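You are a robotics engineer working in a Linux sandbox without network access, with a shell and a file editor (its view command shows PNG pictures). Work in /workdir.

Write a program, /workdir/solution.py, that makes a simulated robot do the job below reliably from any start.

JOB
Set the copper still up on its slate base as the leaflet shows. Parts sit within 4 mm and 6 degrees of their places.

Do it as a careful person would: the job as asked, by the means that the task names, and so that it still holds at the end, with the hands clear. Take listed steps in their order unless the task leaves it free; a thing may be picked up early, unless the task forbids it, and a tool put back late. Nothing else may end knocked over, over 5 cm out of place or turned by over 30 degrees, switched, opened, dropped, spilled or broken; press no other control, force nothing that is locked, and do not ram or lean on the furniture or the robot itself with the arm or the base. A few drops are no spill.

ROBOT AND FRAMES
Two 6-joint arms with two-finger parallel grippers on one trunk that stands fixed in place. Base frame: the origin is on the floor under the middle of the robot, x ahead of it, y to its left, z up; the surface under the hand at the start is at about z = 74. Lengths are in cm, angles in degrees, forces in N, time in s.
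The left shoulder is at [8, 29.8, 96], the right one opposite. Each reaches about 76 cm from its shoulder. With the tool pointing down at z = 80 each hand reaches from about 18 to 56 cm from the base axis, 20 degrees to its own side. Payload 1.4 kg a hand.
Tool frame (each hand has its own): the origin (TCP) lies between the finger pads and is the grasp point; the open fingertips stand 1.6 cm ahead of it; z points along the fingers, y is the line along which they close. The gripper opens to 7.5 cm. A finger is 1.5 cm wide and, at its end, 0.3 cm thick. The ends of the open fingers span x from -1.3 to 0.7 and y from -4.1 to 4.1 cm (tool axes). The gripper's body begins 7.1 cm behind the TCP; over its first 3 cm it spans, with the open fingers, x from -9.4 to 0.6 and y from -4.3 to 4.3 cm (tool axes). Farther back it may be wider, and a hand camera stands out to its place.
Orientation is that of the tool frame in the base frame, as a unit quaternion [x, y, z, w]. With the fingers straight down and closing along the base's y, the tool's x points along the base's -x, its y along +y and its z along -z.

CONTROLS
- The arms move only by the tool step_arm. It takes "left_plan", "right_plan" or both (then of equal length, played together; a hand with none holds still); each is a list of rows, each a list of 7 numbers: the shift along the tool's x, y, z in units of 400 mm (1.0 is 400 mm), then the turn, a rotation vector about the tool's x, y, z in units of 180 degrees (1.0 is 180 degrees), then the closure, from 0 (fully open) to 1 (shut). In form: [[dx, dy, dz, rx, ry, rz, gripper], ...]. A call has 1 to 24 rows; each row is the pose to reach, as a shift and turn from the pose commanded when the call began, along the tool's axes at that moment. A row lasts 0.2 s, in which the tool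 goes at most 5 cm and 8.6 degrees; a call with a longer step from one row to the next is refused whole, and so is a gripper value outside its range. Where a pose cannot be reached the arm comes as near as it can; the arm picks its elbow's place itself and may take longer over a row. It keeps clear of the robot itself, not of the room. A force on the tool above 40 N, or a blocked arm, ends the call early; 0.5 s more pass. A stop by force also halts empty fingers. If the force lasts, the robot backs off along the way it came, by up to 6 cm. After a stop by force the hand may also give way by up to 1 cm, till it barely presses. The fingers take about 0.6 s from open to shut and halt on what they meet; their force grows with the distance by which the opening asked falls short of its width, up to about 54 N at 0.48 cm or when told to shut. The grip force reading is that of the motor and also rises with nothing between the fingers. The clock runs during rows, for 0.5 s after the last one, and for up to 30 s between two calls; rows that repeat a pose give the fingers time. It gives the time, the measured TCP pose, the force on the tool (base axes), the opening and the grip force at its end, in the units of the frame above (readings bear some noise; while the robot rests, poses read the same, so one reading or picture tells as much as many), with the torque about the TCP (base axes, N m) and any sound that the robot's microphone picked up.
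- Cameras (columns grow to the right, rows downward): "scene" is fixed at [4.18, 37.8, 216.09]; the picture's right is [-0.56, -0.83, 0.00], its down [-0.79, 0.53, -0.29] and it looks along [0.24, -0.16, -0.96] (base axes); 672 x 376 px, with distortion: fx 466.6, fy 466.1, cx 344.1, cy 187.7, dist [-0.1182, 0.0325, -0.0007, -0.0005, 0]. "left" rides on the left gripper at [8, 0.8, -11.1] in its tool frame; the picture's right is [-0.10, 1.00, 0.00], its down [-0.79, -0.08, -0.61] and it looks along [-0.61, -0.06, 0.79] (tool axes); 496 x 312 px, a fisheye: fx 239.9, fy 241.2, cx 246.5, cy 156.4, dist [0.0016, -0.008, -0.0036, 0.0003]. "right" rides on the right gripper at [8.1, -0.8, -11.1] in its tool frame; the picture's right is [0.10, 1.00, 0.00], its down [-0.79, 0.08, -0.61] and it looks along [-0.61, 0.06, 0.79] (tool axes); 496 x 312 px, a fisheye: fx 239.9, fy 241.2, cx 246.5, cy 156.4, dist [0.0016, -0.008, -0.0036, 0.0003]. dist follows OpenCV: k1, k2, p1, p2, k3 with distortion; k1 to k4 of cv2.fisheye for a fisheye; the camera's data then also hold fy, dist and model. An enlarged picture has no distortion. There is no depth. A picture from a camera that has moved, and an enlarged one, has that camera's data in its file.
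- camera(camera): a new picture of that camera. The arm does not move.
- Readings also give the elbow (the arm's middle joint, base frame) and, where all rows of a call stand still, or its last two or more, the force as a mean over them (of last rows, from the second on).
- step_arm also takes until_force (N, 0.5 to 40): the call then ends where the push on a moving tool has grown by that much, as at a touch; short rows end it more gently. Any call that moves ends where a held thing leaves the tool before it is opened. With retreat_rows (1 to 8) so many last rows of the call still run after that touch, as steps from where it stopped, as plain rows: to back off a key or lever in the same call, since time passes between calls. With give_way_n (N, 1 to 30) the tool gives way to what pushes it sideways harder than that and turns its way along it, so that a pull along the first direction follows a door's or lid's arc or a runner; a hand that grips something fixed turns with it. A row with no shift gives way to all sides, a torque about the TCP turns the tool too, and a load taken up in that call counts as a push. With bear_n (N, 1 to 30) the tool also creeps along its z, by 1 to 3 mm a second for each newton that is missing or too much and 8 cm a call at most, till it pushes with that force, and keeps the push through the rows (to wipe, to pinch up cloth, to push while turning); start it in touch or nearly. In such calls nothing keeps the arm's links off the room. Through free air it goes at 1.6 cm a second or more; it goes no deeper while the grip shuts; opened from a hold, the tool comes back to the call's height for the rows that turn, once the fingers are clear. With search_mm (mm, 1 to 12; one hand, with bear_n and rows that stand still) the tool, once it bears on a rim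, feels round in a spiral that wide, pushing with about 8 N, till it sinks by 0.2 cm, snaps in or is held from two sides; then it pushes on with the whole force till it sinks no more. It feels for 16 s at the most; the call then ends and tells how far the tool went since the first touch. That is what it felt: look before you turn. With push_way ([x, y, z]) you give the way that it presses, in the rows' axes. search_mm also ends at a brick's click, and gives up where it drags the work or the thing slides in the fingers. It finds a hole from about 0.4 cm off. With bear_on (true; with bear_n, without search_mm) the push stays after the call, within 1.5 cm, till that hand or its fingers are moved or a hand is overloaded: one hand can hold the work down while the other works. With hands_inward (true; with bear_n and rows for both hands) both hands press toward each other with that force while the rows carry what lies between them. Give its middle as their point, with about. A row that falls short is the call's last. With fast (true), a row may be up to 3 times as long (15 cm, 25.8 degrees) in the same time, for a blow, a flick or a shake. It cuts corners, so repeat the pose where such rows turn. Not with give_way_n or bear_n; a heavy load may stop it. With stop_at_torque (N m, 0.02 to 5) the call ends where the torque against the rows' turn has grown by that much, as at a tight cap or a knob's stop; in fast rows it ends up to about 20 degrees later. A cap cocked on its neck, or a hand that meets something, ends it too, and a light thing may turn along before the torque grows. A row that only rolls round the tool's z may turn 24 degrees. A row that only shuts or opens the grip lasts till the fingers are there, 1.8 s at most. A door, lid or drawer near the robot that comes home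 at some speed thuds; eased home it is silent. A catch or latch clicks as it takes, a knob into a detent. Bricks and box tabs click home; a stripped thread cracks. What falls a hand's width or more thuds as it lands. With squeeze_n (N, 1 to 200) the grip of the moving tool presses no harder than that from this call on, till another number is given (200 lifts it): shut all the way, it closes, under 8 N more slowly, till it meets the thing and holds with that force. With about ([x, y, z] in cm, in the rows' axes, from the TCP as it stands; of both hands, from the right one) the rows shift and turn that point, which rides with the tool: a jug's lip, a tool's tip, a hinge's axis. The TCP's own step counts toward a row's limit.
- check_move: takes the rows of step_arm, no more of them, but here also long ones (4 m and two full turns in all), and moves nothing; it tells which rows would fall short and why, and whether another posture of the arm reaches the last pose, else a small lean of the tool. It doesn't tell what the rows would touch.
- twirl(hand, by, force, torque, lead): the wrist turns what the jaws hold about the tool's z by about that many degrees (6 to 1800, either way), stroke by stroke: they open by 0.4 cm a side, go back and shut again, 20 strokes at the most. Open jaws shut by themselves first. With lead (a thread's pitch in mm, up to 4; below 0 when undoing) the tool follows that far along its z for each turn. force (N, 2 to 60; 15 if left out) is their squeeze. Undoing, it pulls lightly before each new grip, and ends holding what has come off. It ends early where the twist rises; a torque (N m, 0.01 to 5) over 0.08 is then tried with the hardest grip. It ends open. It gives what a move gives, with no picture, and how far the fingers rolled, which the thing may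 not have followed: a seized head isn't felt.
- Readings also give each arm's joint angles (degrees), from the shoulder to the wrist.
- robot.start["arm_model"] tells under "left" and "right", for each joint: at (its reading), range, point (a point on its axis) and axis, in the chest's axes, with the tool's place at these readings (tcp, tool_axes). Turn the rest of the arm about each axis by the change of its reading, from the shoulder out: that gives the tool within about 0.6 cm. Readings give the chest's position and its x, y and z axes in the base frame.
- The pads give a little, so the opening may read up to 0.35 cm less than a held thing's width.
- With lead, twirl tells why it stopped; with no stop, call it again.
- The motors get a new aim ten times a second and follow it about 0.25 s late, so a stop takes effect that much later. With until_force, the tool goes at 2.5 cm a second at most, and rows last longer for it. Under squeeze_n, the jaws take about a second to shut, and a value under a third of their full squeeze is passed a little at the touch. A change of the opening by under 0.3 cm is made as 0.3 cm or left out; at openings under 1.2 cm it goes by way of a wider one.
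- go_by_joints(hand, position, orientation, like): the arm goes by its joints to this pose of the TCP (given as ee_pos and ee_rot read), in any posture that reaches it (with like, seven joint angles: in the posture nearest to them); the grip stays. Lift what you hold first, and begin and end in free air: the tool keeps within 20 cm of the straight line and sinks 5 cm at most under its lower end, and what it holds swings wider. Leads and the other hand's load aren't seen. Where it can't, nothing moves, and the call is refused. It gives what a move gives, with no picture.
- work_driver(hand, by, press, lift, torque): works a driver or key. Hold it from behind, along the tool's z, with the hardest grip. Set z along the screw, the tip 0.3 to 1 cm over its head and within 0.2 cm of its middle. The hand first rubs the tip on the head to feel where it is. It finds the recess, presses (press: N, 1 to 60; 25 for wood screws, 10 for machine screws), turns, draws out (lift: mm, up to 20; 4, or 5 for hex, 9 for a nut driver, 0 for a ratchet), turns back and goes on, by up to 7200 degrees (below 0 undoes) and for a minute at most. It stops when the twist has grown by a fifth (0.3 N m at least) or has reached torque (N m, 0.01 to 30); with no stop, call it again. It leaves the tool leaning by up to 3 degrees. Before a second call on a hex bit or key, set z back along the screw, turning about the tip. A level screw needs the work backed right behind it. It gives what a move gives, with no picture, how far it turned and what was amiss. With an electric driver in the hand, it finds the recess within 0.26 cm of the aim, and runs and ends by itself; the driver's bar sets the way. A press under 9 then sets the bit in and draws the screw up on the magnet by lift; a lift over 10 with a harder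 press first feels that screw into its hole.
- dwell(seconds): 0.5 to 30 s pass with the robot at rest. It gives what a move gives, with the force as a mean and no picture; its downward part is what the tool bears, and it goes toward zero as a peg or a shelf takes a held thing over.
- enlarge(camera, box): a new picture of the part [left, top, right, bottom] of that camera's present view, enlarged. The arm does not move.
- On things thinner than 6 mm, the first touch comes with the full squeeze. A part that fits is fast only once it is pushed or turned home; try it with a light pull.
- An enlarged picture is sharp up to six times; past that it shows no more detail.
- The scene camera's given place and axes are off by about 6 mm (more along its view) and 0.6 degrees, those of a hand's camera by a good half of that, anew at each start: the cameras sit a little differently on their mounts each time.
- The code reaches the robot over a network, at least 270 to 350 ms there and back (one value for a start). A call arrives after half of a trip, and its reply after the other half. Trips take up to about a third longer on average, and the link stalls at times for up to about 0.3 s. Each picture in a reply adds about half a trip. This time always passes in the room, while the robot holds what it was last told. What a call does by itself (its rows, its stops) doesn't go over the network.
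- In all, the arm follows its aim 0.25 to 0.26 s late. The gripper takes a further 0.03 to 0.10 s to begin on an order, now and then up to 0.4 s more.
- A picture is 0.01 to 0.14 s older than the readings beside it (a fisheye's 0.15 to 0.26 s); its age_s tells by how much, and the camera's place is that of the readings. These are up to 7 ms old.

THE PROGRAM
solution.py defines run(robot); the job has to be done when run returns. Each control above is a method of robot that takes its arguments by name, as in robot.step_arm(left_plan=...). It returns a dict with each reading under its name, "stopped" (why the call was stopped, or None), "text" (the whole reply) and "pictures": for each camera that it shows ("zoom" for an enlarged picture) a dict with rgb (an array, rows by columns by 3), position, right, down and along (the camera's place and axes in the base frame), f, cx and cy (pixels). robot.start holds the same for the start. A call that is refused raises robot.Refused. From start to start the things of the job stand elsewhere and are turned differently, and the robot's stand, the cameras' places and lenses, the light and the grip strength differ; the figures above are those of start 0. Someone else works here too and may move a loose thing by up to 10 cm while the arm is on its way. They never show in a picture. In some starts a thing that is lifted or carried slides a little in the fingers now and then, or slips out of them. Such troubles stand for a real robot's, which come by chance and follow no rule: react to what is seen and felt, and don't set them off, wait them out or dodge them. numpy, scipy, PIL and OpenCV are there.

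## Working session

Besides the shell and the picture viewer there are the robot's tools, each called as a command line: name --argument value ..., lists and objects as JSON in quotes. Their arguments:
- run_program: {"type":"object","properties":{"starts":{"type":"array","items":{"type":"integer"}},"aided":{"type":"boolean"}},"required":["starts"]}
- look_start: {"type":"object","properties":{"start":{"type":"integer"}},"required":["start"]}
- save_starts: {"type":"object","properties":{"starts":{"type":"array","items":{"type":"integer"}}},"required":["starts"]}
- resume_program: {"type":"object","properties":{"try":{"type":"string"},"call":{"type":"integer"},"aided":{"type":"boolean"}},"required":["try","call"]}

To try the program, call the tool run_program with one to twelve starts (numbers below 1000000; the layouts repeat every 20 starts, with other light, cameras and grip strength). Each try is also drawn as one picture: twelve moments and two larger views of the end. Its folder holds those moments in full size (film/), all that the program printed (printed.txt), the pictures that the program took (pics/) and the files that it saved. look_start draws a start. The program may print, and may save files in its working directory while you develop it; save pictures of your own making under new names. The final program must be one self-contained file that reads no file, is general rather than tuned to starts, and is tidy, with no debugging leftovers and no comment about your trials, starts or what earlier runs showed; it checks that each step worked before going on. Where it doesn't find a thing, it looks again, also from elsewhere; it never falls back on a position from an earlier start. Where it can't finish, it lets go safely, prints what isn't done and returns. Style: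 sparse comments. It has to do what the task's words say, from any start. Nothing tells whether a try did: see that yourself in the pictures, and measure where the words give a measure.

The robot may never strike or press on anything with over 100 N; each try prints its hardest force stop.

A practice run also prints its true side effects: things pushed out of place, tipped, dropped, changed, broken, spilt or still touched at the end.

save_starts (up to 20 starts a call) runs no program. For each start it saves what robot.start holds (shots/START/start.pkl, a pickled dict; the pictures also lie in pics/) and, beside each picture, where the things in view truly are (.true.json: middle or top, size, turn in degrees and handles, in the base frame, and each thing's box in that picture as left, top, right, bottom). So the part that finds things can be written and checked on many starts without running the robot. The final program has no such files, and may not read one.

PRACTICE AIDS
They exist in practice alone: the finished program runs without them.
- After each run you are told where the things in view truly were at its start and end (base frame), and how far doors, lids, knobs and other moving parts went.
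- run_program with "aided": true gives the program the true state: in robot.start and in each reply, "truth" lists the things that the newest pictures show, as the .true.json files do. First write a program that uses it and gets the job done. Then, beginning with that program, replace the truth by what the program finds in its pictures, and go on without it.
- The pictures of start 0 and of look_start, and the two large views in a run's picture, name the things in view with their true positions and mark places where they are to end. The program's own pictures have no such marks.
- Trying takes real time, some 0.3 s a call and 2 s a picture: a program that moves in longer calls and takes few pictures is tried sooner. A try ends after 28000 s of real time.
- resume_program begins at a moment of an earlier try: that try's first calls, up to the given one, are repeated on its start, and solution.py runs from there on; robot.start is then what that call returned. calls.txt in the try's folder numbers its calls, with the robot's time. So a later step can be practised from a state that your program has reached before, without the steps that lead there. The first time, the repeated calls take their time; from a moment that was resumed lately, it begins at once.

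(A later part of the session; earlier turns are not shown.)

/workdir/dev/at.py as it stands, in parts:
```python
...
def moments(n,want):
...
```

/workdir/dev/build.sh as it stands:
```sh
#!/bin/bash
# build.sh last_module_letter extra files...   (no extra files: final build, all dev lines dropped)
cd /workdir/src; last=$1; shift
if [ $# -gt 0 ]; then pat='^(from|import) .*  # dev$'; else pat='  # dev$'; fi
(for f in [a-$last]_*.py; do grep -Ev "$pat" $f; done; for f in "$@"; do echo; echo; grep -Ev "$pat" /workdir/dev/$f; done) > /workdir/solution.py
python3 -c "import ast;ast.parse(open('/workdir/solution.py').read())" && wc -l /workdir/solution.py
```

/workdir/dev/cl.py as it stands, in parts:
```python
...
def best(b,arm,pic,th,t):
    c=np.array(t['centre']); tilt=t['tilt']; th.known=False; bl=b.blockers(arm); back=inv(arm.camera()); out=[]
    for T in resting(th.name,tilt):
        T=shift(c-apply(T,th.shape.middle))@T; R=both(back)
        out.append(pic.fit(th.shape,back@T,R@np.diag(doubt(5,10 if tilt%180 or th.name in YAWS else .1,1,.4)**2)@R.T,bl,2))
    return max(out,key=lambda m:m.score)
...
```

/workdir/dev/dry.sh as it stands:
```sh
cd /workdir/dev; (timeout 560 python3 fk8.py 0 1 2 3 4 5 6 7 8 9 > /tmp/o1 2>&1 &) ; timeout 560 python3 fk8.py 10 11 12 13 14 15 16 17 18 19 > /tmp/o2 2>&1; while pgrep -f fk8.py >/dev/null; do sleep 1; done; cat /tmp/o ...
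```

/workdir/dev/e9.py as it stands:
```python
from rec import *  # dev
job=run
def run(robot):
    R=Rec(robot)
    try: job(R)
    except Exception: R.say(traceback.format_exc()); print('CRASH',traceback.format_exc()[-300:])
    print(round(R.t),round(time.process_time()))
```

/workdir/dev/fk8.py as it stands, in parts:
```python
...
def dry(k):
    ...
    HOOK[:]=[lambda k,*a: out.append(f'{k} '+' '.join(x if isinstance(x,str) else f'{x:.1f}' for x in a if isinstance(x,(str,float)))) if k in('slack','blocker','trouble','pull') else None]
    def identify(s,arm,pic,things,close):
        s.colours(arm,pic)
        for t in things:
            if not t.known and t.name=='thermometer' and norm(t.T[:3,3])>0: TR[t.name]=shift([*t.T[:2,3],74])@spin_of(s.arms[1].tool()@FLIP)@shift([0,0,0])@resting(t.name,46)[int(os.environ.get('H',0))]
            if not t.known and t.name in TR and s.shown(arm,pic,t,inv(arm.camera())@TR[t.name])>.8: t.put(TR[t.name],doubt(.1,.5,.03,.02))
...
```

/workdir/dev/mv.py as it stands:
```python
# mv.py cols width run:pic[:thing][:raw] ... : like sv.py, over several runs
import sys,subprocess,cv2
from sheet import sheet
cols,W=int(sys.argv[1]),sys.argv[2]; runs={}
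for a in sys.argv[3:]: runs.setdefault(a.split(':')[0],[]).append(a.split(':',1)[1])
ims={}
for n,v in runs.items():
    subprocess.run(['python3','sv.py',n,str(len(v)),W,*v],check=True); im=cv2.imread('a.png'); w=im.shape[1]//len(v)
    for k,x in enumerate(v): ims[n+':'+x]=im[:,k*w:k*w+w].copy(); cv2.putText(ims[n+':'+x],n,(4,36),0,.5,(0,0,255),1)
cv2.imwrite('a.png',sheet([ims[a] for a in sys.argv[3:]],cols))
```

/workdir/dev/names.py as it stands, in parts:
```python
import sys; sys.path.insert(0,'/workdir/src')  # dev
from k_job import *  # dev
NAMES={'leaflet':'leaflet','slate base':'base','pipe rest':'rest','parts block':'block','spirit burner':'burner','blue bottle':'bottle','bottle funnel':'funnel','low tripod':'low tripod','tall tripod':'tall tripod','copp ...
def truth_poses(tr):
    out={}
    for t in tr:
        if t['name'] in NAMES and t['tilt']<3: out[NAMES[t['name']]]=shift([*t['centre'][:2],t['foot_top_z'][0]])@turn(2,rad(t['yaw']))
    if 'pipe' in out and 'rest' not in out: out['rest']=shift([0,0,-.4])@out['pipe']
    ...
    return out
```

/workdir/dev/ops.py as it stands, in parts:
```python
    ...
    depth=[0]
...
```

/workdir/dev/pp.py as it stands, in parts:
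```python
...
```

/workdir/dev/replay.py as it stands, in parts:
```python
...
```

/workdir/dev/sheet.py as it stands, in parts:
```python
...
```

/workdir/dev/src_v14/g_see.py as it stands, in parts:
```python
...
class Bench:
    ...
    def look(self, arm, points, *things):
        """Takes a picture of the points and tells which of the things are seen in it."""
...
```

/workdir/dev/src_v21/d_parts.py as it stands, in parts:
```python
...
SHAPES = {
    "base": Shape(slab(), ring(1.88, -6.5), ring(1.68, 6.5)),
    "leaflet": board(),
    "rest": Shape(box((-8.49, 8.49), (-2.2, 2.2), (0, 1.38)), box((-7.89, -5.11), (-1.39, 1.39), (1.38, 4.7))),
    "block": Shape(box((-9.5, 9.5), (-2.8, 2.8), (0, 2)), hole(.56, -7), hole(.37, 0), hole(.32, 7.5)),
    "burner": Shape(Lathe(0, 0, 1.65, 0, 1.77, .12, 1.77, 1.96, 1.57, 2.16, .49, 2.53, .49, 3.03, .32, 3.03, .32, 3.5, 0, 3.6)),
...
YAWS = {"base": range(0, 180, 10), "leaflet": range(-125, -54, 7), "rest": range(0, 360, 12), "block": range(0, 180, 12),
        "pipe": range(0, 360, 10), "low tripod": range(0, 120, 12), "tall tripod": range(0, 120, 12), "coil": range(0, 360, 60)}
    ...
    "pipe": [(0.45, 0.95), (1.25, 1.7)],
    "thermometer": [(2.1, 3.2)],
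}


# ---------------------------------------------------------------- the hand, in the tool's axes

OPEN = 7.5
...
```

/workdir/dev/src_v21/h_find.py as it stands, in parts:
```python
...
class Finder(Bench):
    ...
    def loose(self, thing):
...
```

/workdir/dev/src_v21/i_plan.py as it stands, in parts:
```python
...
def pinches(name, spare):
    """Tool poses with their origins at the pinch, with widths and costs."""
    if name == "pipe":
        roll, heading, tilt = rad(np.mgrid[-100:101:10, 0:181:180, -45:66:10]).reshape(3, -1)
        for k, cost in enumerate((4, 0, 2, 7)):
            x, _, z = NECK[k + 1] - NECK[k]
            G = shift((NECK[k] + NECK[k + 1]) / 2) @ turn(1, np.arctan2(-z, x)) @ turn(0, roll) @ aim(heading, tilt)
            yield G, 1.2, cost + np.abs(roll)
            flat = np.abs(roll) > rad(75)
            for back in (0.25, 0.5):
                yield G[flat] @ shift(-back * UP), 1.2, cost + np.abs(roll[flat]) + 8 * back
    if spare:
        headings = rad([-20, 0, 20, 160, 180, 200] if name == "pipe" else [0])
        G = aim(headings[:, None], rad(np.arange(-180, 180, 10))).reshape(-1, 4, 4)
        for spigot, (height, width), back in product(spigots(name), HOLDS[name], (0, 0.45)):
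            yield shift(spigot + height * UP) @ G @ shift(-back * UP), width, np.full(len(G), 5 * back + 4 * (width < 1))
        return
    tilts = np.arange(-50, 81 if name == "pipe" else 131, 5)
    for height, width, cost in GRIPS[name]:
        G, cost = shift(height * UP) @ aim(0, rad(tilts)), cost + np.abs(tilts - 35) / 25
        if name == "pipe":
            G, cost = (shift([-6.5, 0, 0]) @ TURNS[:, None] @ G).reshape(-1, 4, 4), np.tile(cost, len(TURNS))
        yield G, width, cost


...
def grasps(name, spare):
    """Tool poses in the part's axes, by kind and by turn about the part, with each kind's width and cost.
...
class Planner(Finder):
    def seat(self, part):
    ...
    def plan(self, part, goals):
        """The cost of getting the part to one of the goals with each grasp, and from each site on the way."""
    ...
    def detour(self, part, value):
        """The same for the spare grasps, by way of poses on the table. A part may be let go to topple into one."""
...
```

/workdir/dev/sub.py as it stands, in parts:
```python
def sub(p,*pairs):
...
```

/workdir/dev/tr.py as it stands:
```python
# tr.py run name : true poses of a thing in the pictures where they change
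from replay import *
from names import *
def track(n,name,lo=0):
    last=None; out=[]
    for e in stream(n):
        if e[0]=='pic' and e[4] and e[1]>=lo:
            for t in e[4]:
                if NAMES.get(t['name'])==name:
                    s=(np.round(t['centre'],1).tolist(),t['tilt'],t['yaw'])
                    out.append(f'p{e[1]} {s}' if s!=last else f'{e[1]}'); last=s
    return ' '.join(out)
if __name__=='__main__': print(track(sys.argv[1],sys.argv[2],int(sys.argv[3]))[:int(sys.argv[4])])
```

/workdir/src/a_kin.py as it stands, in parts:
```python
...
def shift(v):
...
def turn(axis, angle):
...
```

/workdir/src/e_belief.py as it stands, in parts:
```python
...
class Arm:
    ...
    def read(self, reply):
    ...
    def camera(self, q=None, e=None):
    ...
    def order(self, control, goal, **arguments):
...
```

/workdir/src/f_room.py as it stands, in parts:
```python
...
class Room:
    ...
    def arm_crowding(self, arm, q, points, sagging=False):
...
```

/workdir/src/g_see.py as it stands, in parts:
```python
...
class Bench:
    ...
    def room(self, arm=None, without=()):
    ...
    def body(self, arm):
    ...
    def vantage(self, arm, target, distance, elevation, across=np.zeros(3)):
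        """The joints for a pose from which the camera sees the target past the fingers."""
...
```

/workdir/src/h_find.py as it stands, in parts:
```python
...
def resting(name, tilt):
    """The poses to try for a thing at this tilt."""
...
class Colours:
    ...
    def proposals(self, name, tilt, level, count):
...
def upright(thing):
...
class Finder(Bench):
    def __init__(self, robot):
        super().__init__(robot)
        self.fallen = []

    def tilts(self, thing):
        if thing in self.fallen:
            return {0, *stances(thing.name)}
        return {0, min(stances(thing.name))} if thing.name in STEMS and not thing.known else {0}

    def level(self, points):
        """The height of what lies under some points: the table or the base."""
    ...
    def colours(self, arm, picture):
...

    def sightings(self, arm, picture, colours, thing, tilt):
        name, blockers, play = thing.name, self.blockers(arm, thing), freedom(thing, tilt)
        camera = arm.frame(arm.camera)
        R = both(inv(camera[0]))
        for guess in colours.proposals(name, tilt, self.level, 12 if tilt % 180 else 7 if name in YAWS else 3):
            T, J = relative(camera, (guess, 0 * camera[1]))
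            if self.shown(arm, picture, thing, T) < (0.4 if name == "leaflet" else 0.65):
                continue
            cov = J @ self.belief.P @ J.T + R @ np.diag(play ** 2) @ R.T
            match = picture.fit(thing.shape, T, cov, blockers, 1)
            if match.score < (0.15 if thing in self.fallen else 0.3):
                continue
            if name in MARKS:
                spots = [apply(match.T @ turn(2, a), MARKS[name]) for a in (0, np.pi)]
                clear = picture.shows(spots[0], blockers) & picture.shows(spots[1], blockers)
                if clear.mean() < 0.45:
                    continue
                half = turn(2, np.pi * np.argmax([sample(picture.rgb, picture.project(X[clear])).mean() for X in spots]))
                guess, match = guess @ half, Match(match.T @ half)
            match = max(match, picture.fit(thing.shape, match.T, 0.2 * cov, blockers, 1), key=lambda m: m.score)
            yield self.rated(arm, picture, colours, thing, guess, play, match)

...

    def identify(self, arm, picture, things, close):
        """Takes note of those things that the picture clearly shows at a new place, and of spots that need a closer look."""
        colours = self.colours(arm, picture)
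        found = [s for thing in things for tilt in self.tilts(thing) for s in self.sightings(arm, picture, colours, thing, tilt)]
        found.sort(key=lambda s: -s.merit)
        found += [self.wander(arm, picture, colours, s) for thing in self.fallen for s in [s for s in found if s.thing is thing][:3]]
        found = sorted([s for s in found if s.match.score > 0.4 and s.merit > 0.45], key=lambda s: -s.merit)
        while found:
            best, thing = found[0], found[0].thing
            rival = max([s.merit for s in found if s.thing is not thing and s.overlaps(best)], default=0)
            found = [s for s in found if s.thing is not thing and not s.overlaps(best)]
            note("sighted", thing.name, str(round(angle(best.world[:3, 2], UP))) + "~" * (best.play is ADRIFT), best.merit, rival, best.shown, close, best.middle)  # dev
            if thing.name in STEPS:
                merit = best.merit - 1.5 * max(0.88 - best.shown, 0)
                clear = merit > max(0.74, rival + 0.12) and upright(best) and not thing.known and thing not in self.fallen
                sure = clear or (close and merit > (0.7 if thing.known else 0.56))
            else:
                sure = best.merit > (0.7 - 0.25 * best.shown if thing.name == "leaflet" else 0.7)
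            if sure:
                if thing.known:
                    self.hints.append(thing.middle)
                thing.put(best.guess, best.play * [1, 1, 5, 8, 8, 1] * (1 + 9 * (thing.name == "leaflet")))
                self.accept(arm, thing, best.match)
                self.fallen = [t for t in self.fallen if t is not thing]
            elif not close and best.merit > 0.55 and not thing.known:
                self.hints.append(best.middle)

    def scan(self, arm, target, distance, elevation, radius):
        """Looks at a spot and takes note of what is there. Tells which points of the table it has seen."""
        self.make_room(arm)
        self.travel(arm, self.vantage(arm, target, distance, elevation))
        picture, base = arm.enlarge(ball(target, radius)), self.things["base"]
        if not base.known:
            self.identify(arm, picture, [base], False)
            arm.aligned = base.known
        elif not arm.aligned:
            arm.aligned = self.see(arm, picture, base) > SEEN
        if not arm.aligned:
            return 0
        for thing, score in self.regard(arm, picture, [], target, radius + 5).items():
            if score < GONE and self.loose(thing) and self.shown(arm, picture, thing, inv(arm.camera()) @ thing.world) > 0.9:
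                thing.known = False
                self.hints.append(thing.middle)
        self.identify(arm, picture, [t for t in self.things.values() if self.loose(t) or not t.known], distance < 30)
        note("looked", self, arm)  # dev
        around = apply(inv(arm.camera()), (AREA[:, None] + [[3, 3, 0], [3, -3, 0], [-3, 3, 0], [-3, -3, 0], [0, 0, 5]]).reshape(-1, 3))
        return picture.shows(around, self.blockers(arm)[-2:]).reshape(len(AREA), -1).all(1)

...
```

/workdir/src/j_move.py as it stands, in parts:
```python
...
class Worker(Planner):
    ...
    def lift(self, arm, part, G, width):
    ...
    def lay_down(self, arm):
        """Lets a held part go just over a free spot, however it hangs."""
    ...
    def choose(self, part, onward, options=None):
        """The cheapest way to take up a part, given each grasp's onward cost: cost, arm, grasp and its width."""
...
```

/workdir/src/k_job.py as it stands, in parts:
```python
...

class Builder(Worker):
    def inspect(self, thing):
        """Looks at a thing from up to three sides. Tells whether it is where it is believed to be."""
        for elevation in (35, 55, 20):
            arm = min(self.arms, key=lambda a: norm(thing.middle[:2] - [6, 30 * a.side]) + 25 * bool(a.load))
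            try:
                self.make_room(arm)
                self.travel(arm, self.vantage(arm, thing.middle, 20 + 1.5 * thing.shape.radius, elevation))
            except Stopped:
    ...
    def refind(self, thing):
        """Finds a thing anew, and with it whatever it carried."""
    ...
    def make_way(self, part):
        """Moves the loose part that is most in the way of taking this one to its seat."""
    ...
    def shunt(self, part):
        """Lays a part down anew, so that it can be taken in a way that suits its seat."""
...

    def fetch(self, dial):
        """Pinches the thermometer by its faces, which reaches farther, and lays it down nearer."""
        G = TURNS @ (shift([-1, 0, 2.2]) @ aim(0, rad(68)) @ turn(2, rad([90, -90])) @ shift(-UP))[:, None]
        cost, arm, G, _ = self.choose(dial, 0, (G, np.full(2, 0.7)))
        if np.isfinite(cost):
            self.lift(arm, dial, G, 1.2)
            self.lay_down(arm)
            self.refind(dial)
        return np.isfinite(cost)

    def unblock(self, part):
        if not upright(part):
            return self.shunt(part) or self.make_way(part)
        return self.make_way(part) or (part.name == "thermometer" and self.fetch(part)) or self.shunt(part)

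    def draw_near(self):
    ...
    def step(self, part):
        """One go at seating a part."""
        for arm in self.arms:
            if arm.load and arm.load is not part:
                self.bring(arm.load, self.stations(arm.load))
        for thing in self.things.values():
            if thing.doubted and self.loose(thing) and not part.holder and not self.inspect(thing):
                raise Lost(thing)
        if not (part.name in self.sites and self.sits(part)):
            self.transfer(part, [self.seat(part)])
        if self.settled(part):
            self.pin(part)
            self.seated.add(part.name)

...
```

```bash
cd /workdir/dev; python3 pp.py 21.87 196 pipe; rm -f a.png; python3 mv.py 3 420 21.87:195:raw 21.87:196:pipe 21.87:203:raw; awk '/TROUBLE induced.*c689/,0' ../runs/021_start88/log.txt | grep "sighted" | head -20 | cut -c1-130;  python3 tr.py 21.88 thermometer 270 400
```

```text
base [53.2  3.5 75.2] [0. 0. 1.]
rest [34.8  2.  76.3] [0. 0. 1.]
burner [51.   9.6 77.5] [0. 0. 1.]
bottle [55.3 -2.5 78.5] [0.01 0.   1.  ]
funnel [55.4 -2.6 81.8] [ 0. -0.  1.]
low tripod [50.8  9.7 78.4] [0. 0. 1.]
tall tripod [55.4 -2.6 80.6] [0. 0. 1.]
pot [50.9  9.7 83.7] [ 0.01 -0.    1.  ]
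bucket [55.4 -2.5 88.3] [0.01 0.   1.  ]
steam plate [50.9  9.7 87. ] [0. 0. 1.]
coil [55.4 -2.6 88.8] [ 0.02 -0.01  1.  ]
column [50.8  9.7 89.1] [ 0.01 -0.    1.  ]
basket [50.9  9.7 91.1] [0.01 0.   1.  ]
dome [50.8  9.7 94.1] [ 0.01 -0.    1.  ]
pipe [45.5  4.6 76.1] [-0.8  -0.03 -0.6 ]
spare False (2000, 1, 4, 4) [np.int64(3), np.int64(2)]
  left reach 245 and above table 0
  right reach 403 and above table 0
spare True (2461, 1, 4, 4) [np.int64(4), np.int64(4)]
  left reach 315 and above table 3
  right reach 452 and above table 0
     sighted thermometer 32~ 0.82 0.00 1.00 0 27.51 -13.46 74.66
     sighted thermometer 34 0.58 0.00 1.00 0 22.51 -26.82 75.36
     sighted thermometer 49 0.75 0.00 1.00 0 26.57 -13.08 74.86
     sighted thermometer 34 0.49 0.00 1.00 0 21.55 -25.79 75.74
     sighted thermometer 54 0.81 0.00 1.00 0 26.34 -12.88 75.41
     sighted thermometer 82 0.88 0.00 0.77 0 27.52 -13.20 75.88
     sighted thermometer 41 0.83 0.00 1.00 0 26.77 -13.20 74.86
     sighted thermometer 34 0.46 0.00 1.00 0 18.24 -21.82 74.96
     sighted thermometer 105 0.53 0.00 0.34 0 95.34 -3.13 74.76
     sighted thermometer 48~ 0.75 0.00 1.00 0 27.73 -12.74 74.81
     sighted thermometer 101 0.55 0.00 0.46 0 94.73 0.71 75.05
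p270 ([27.3, -14.9, 75.3], 0, -98.0) 271 p272 ([27.3, -14.8, 78.3], 1, -98.0) p273 ([27.5, -12.6, 75.0], 46, -81.0) 274 275 276 277 278 279 280 281 282 283 284 285 286 287 288 289 290 291 292 293 294 295 296 297 298 299 300 301 302 303 304 305 306 307 308 309 310 311 312 313 314 315 316 317 318 319 320 321 322 323 324 325 326 327 328
```

View /workdir/dev/a.png

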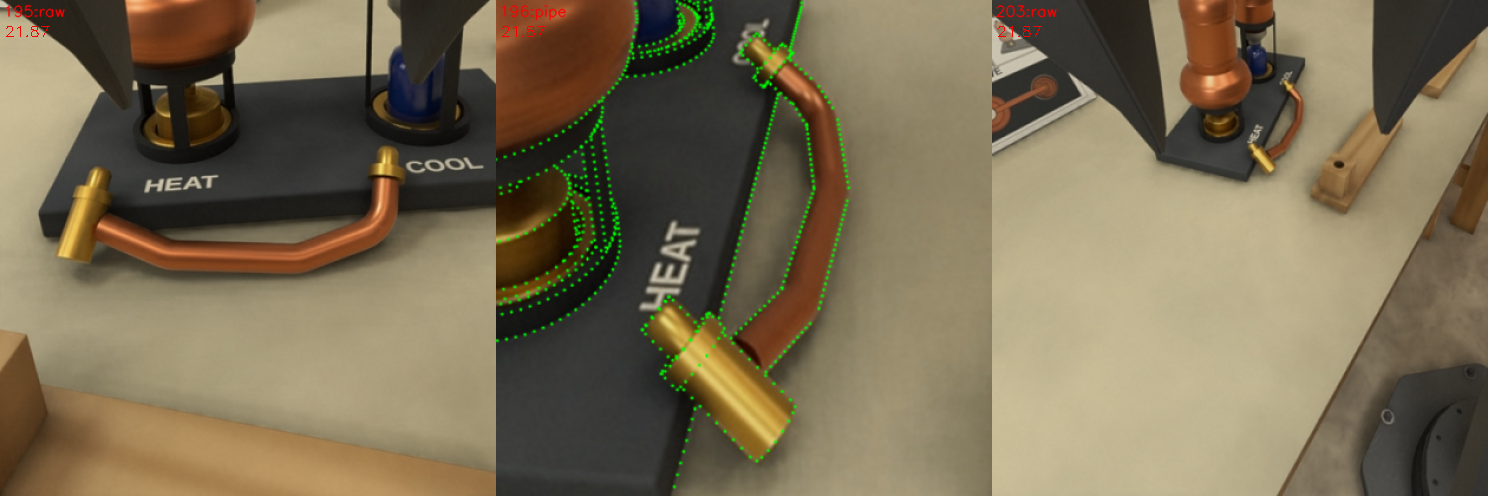

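```bash
cd /workdir/dev; awk '/TROUBLE induced.*c689/,0' ../runs/021_start88/log.txt | head -14 | cut -c1-130; python3 - <<'E'
from at import *
for k,b,arm,pic,tru in moments('21.88',[274]):
    b.things['thermometer'].known=False
    for a in b.arms:
      for tgt in ([27.5,-13,75],[26,0,75],[26,-30,75]):
        try:
            q=b.vantage(a,np.array(tgt,float),24,38); c=a.camera(q)[:3,3]; print(a.name,tgt,c.round(),norm(c-tgt).round(),b.room(a).arm_crowding(a,q,b.body(a)).round(1))
        except Stopped as x: print(a.name,tgt,x)
E
awk '/TROUBLE induced.*c199/,0' ../runs/021_start83/log.txt | grep "sighted" | head -24 | cut -c1-130;  python3 tr.py 21.83 "tall tripod" 70 300
```

```text
TROUBLE induced t=1440 c689
     dropped thermometer
   p273 c695 rest:79 block:78 pot:75 low tr:47 base:92
     sighted thermometer 32~ 0.82 0.00 1.00 0 27.51 -13.46 74.66
   p273 c695
   p274 c699 block:88 rest:82
   p274 c699
   p275 c701 block:78 rest:86 base:84
     sighted thermometer 34 0.58 0.00 1.00 0 22.51 -26.82 75.36
   p275 c701
   p276 c703 low tr:39 pot:73 tall t:58 column:58 funnel:77 bucket:66 dome:62 coil:51 base:91
   p276 c703
   p277 c705
   p277 c705
left [27.5, -13, 75] [32.  7. 92.] 27.0 0.6
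left [26, 0, 75] [34. 22. 93.] 29.0 0.1
left [26, -30, 75] [33.  3. 98.] 41.0 0.0
right [27.5, -13, 75] [ 31. -35.  93.] 29.0 0.7
right [26, 0, 75] [ 26. -20.  93.] 26.0 0.4
right [26, -30, 75] [ 20. -48.  93.] 26.0 102.2
     sighted pipe 0 1.02 0.00 0.76 0 28.30 -18.26 77.98
     sighted thermometer 0 0.54 0.00 1.00 0 55.94 17.46 75.34
     sighted pipe 0 1.00 0.00 0.80 0 28.32 -18.23 77.99
     sighted thermometer 0 0.64 0.00 0.67 0 41.78 -4.92 77.15
     sighted pipe 0 0.96 0.00 0.59 0 28.25 -18.27 77.98
     sighted pipe 0 1.10 0.00 0.80 0 28.38 -18.22 77.99
     sighted thermometer 0 0.53 0.00 0.59 0 40.53 -6.14 77.14
     sighted pipe 0 1.12 0.00 0.80 0 28.34 -18.22 77.98
     sighted pipe 0 1.09 0.00 0.80 0 28.31 -18.26 78.01
     sighted pipe 0 0.73 0.00 0.63 0 28.40 -18.02 78.00
     sighted thermometer 0 0.72 0.00 1.00 0 56.98 16.27 75.29
     sighted pipe 0 0.76 0.00 0.79 0 28.32 -18.22 77.98
     sighted steam plate 0 0.78 0.00 0.20 0 41.82 -6.40 77.15
     sighted pipe 0 0.59 0.00 0.96 0 27.73 -20.28 77.99
     sighted pipe 0 0.72 0.00 0.53 0 28.22 -18.74 78.00
     sighted tall tripod 74 0.49 0.00 0.06 0 73.88 12.04 78.87
     sighted pipe 0 0.99 0.00 0.80 0 28.28 -18.27 77.99
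p70 ([42.7, -29.1, 78.9], 0, -22.0) 71 72 p73 ([42.4, -29.0, 81.5], 1, -22.0) p74 ([36.4, -8.3, 78.0], 100, 60.0) 75 76 77 78 79 80 81 82 83 84 85 86 87 88 89 90 91 92 93 94 95 96 97 98 99 100 101 102 103 104 105 106 107 108 109 110 111 112 113 114 115 116 117 118 119 120 121 122 123 124 125 126 127
```

```bash
cd /workdir/dev; rm -f a.png; python3 mv.py 4 370 21.88:273:raw 21.88:274:raw 21.88:275:raw 21.88:276:raw 21.83:74:raw 21.83:75:raw 21.83:76:raw 21.83:77:raw; cat wa.py
```

```text
from at import *
import time
n,name=sys.argv[1:3]
for k,b,arm,pic,tru in moments(n,range(int(sys.argv[3]),int(sys.argv[4]))):
    th=b.things[name]; th.known=False; b.fallen={th}
    t=tru.get(name); c=np.array(t['centre']) if t else np.zeros(3); X=apply(inv(arm.camera()),c[None])
    vis=pic.shows(X,b.blockers(arm),20)[0]; t0=time.time()
    col=b.colours(arm,pic); ss=sorted([s for tilt in {0,*stances(name)} for s in b.sightings(arm,pic,col,th,tilt)],key=lambda s:-s.merit)
    f=lambda s:f'm{s.merit:.2f} s{s.match.score:.2f} sh{s.shown:.1f} off{norm((s.middle-c)[:2]):.0f} dz{s.middle[2]-c[2]:.1f} t{angle((arm.camera()@s.match.T)[:3,2],UP):.0f}'
    if ss: w=max([b.wander(arm,pic,col,s) for s in ss[:3]],key=lambda s:s.merit); print(k,f'd{norm(X):.0f}' if vis else '--',f(ss[0]),'|',f(w),f'{time.time()-t0:.0f}s')
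```

View /workdir/dev/a.png

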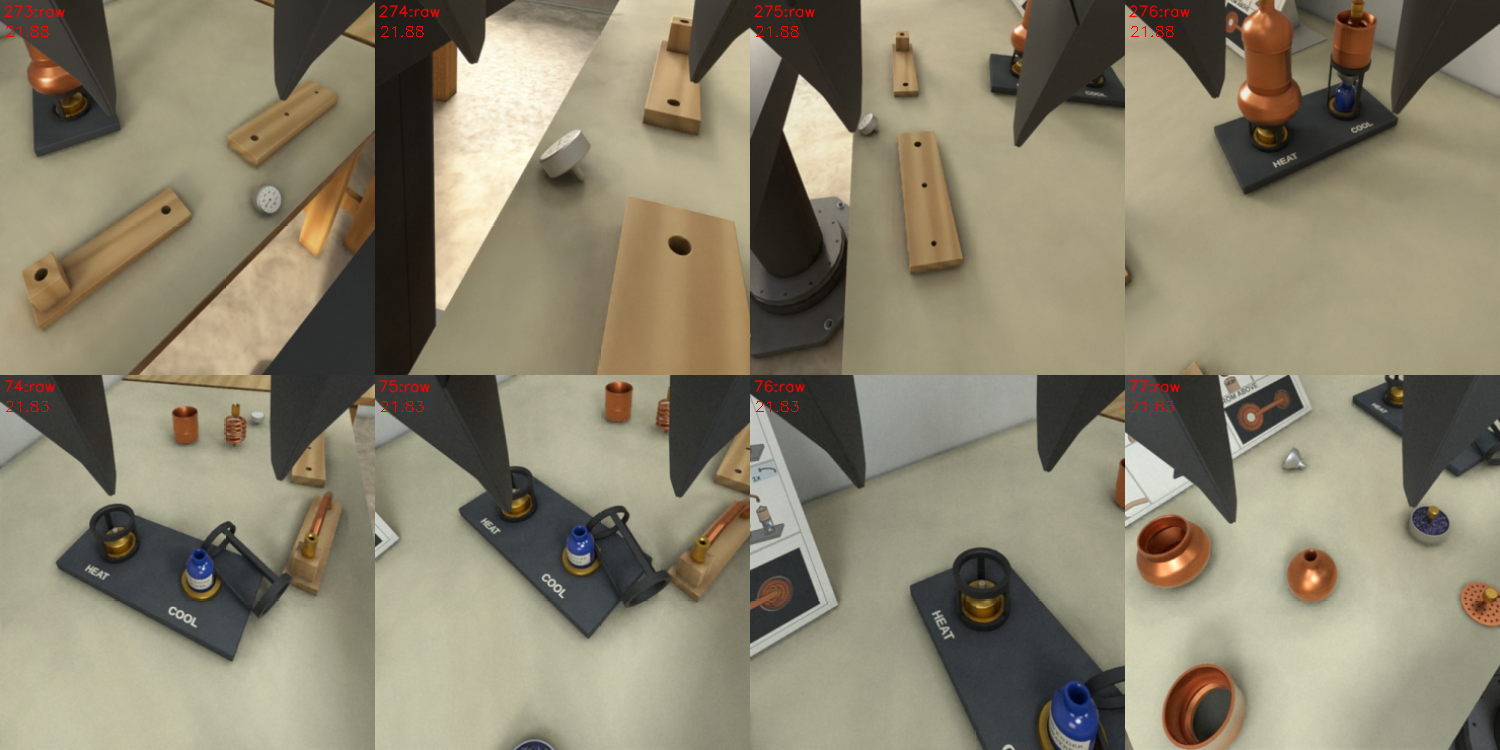

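```bash
cd /workdir/dev; python3 - <<'E'
from sub import sub
sub('d_parts.py',
('''    "thermometer": [(2.1, 3.2)],
}
''','''    "thermometer": [(2.1, 3.2)],
}

# How far from its axis a fallen part can be pinched from end to end.
ENDWISE = {"bottle": 0.3, "low tripod": 2.6, "pot": 2.3, "column": 2.4}
'''))
sub('i_plan.py',
('''    if spare:
        headings''','''    if spare and name in ENDWISE:
        shape, lean = SHAPES[name], turn(1, rad(np.arange(-45, 46, 15)))
        G = shift(shape.middle + [0, ENDWISE[name], 0]) @ turn(0, np.pi / 2) @ turn(2, rad([0, 180]))[:, None] @ lean
        yield G.reshape(-1, 4, 4), shape.high[2], np.full(2 * len(lean), 8)
    if spare:
        headings'''))
sub('h_find.py',
('''        self.fallen = []

''','''        self.fallen, self.leads = [], {}

'''),
('''        for guess in colours.proposals(name, tilt, self.level, 12 if tilt % 180 else 7 if name in YAWS else 3):
''','''        guesses = colours.proposals(name, tilt, self.level, 12 if tilt % 180 else 7 if name in YAWS else 3)
        if thing in self.leads:
            guesses += [shift(self.leads[thing] * [1, 1, 0] + self.level(self.leads[thing][None]) * UP) @ T for T in resting(name, tilt)]
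        for guess in guesses:
'''),
('''                self.hints.append(best.middle)
''','''                self.hints.append(best.middle)
'''),
)
E
grep -n "hints" ../src/*.py
```

```text
../src/g_see.py:27:        self.sites, self.hints, self.looked, self.tried, self.footing = {}, [], [], [], []
../src/h_find.py:234:                    self.hints.append(thing.middle)
../src/h_find.py:239:                self.hints.append(best.middle)
../src/h_find.py:256:                self.hints.append(thing.middle)
../src/h_find.py:274:            self.hints = [p for p in self.hints if not any(
../src/h_find.py:278:            mine = [k for k, p in enumerate(self.hints) if p[1] * arm.side > -12]
../src/h_find.py:279:            if self.hints and leaflet.known | (looks > 8) and (mine or near is not None or looks > 10):
../src/h_find.py:280:                view = self.hints.pop((mine + [0])[0]), 24, 38, 10
../src/h_find.py:292:        self.hints = []
```

```bash
cd /workdir/dev; python3 - <<'E'
from sub import sub
sub('h_find.py',
('''        self.fallen, self.leads = [], {}
''','''        self.fallen = []
'''),
('def sightings(self, arm, picture, colours, thing, tilt):','def sightings(self, arm, picture, colours, thing, tilt, spots=()):'),
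('''        if thing in self.leads:
            guesses += [shift(self.leads[thing] * [1, 1, 0] + self.level(self.leads[thing][None]) * UP) @ T for T in resting(name, tilt)]
''','''        if thing in self.fallen:
            guesses += [shift([*p[:2], *self.level(p[None])]) @ T for p in spots for T in resting(name, tilt)]
'''),
('''    def identify(self, arm, picture, things, close):
        """Takes note of those things that the picture clearly shows at a new place, and of spots that need a closer look."""
        colours = self.colours(arm, picture)
        found = [s for thing in things for tilt in self.tilts(thing) for s in self.sightings(arm, picture, colours, thing, tilt)]
''','''    def identify(self, arm, picture, things, spots=()):
        """Takes note of those things that the picture clearly shows at a new place, and of spots that need a closer look.
        A picture that is such a look names its spot."""
        colours, close = self.colours(arm, picture), len(spots) > 0
        found = [s for thing in things for tilt in self.tilts(thing) for s in self.sightings(arm, picture, colours, thing, tilt, spots)]
'''),
('self.identify(arm, picture, [base], False)','self.identify(arm, picture, [base])'),
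('or not t.known], distance < 30)','or not t.known], [target] * (distance < 30))'),
)
sub('k_job.py',
('''    def fetch(self, dial):
        """Pinches the thermometer by its faces, which reaches farther, and lays it down nearer."""
        G = TURNS @ (shift([-1, 0, 2.2]) @ aim(0, rad(68)) @ turn(2, rad([90, -90])) @ shift(-UP))[:, None]
        cost, arm, G, _ = self.choose(dial, 0, (G, np.full(2, 0.7)))
        if np.isfinite(cost):
            self.lift(arm, dial, G, 1.2)
            self.lay_down(arm)
            self.refind(dial)
        return np.isfinite(cost)

    def unblock(self, part):
        if not upright(part):
            return self.shunt(part) or self.make_way(part)
        return self.make_way(part) or (part.name == "thermometer" and self.fetch(part)) or self.shunt(part)
''','''    def fetch(self, part, G, width, own, thickness=None):
        """Takes a part with any of these grasps, and lays it down in the open."""
        cost, arm, G, width = self.choose(part, own[:, None], (G, width))
        if np.isfinite(cost):
            self.lift(arm, part, G, thickness or width)
            self.lay_down(arm)
            self.refind(part)
        return np.isfinite(cost)

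    def unblock(self, part):
        """Tries other means on a part for which no grasp will do. A pinch by its faces reaches a far thermometer."""
        if upright(part) and (self.make_way(part) or (part.name == "thermometer" and self.fetch(part, *FACES, 1.2))):
            return True
        if self.shunt(part) or (not upright(part) and self.make_way(part)):
            return True
        return any(self.fetch(part, *grasps(part.name, spare)) for spare in (False, True))

    def exposed(self, thing):
        """Whether a part could be put right without taking another off."""
        later = [self.things[name] for name in list(STEPS)[list(STEPS).index(thing.name) + 1:] if name in self.seated]
        return self.loose(thing) or not (thing.holder or any(norm((t.middle - thing.middle)[:2]) < 7 for t in later))
'''),
('''        for thing in self.things.values():
            if thing.doubted and self.loose(thing) and not part.holder and not self.inspect(thing):
''','''        for thing in map(self.things.get, STEPS):
            if thing.doubted and self.exposed(thing) and not part.holder and not self.inspect(thing):
'''),
('''class Builder(Worker):''','''FACES = TURNS @ (shift([-1, 0, 2.2]) @ aim(0, rad(68)) @ turn(2, rad([90, -90])) @ shift(-UP))[:, None], np.full(2, 0.7), np.zeros(2)


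class Builder(Worker):'''),
)
E
sed -i 's/def identify(s,arm,pic,things,close)/def identify(s,arm,pic,things,spots=())/' fk8.py
python3 - <<'E'
import sys; sys.path.insert(0,'/workdir/dev')
from at import *
G,w,c=grasps('column',True); k=np.flatnonzero(w==5.79); print(len(k)); print(G[k[3],0].round(2))
for n,k,name in (('21.82',None,'column'),('21.87',196,'pipe')):
    if k is None:
        import re; L=open('/workdir/runs/021_start82/log.txt').read(); k=int(re.search(r'sighted column 90 1.04.*\n   p(\d+)',L)[1])
    for k,b,arm,pic,tru in moments(n,[k]):
        th=b.things[name]; order=list(STEPS); b.seated=set(order[:order.index(name)])
        value=b.plan(th,[b.seat(th)])[0]; v,_=b.detour(th,value)
        print(name,b.choose(th,v,grasps(name,True)[:2])[0],[b.choose(th,grasps(name,s)[2][:,None],grasps(name,s)[:2])[0] for s in (False,True)])
for k,b,arm,pic,tru in moments('21.88',[274]):
    th=b.things['thermometer']; th.known=False; b.fallen=[th]; HOOK[:]=[lambda *a:print(a)]
    import time; t=time.time(); b.identify(arm,pic,[th],[np.array([27.5,-13.46,74.66])]); print(th.known,time.time()-t)
E
```

```text
14
[[ 1.    0.    0.    0.15]
 [ 0.    0.   -1.    3.2 ]
 [ 0.    1.    0.    2.9 ]
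 [ 0.    0.    0.    1.  ]]
column 26.25057933165222 [np.float64(inf), np.float64(14.386942479625674)]
pipe inf [np.float64(17.745947976138538), np.float64(17.745947976138538)]
('sighted', 'thermometer', '45', np.float64(0.8787748653920325), 0, np.float64(1.0), True, array([ 27.65, -13.06,  75.1 ]))
True 4.9731621742248535
```

```bash
cd /workdir/dev; bash dry.sh | grep -v "^[0-9]*coil" ; ./build.sh k names.py ops.py rec.py e9.py
```

```text
6baseR pull 1.5 pull -0.0  low tL low tR tall R potL potR buckeR steamL steamR coilR  pipeR [1 126 36] thermL thermR
8baseR pull 7.5 pull -0.0   coilR  pipeL [1 82 34] thermL
12burneL bottlL blocker bucket buckeR funneR  coilL  pipeL [1 105 32] thermL
14steamR coilR  pipeL pipeR [1 117 32] thermR
15baseL pull 3.0 pull -0.0   coilR  pipeL [1 84 32] thermL
2263 /workdir/solution.py
```

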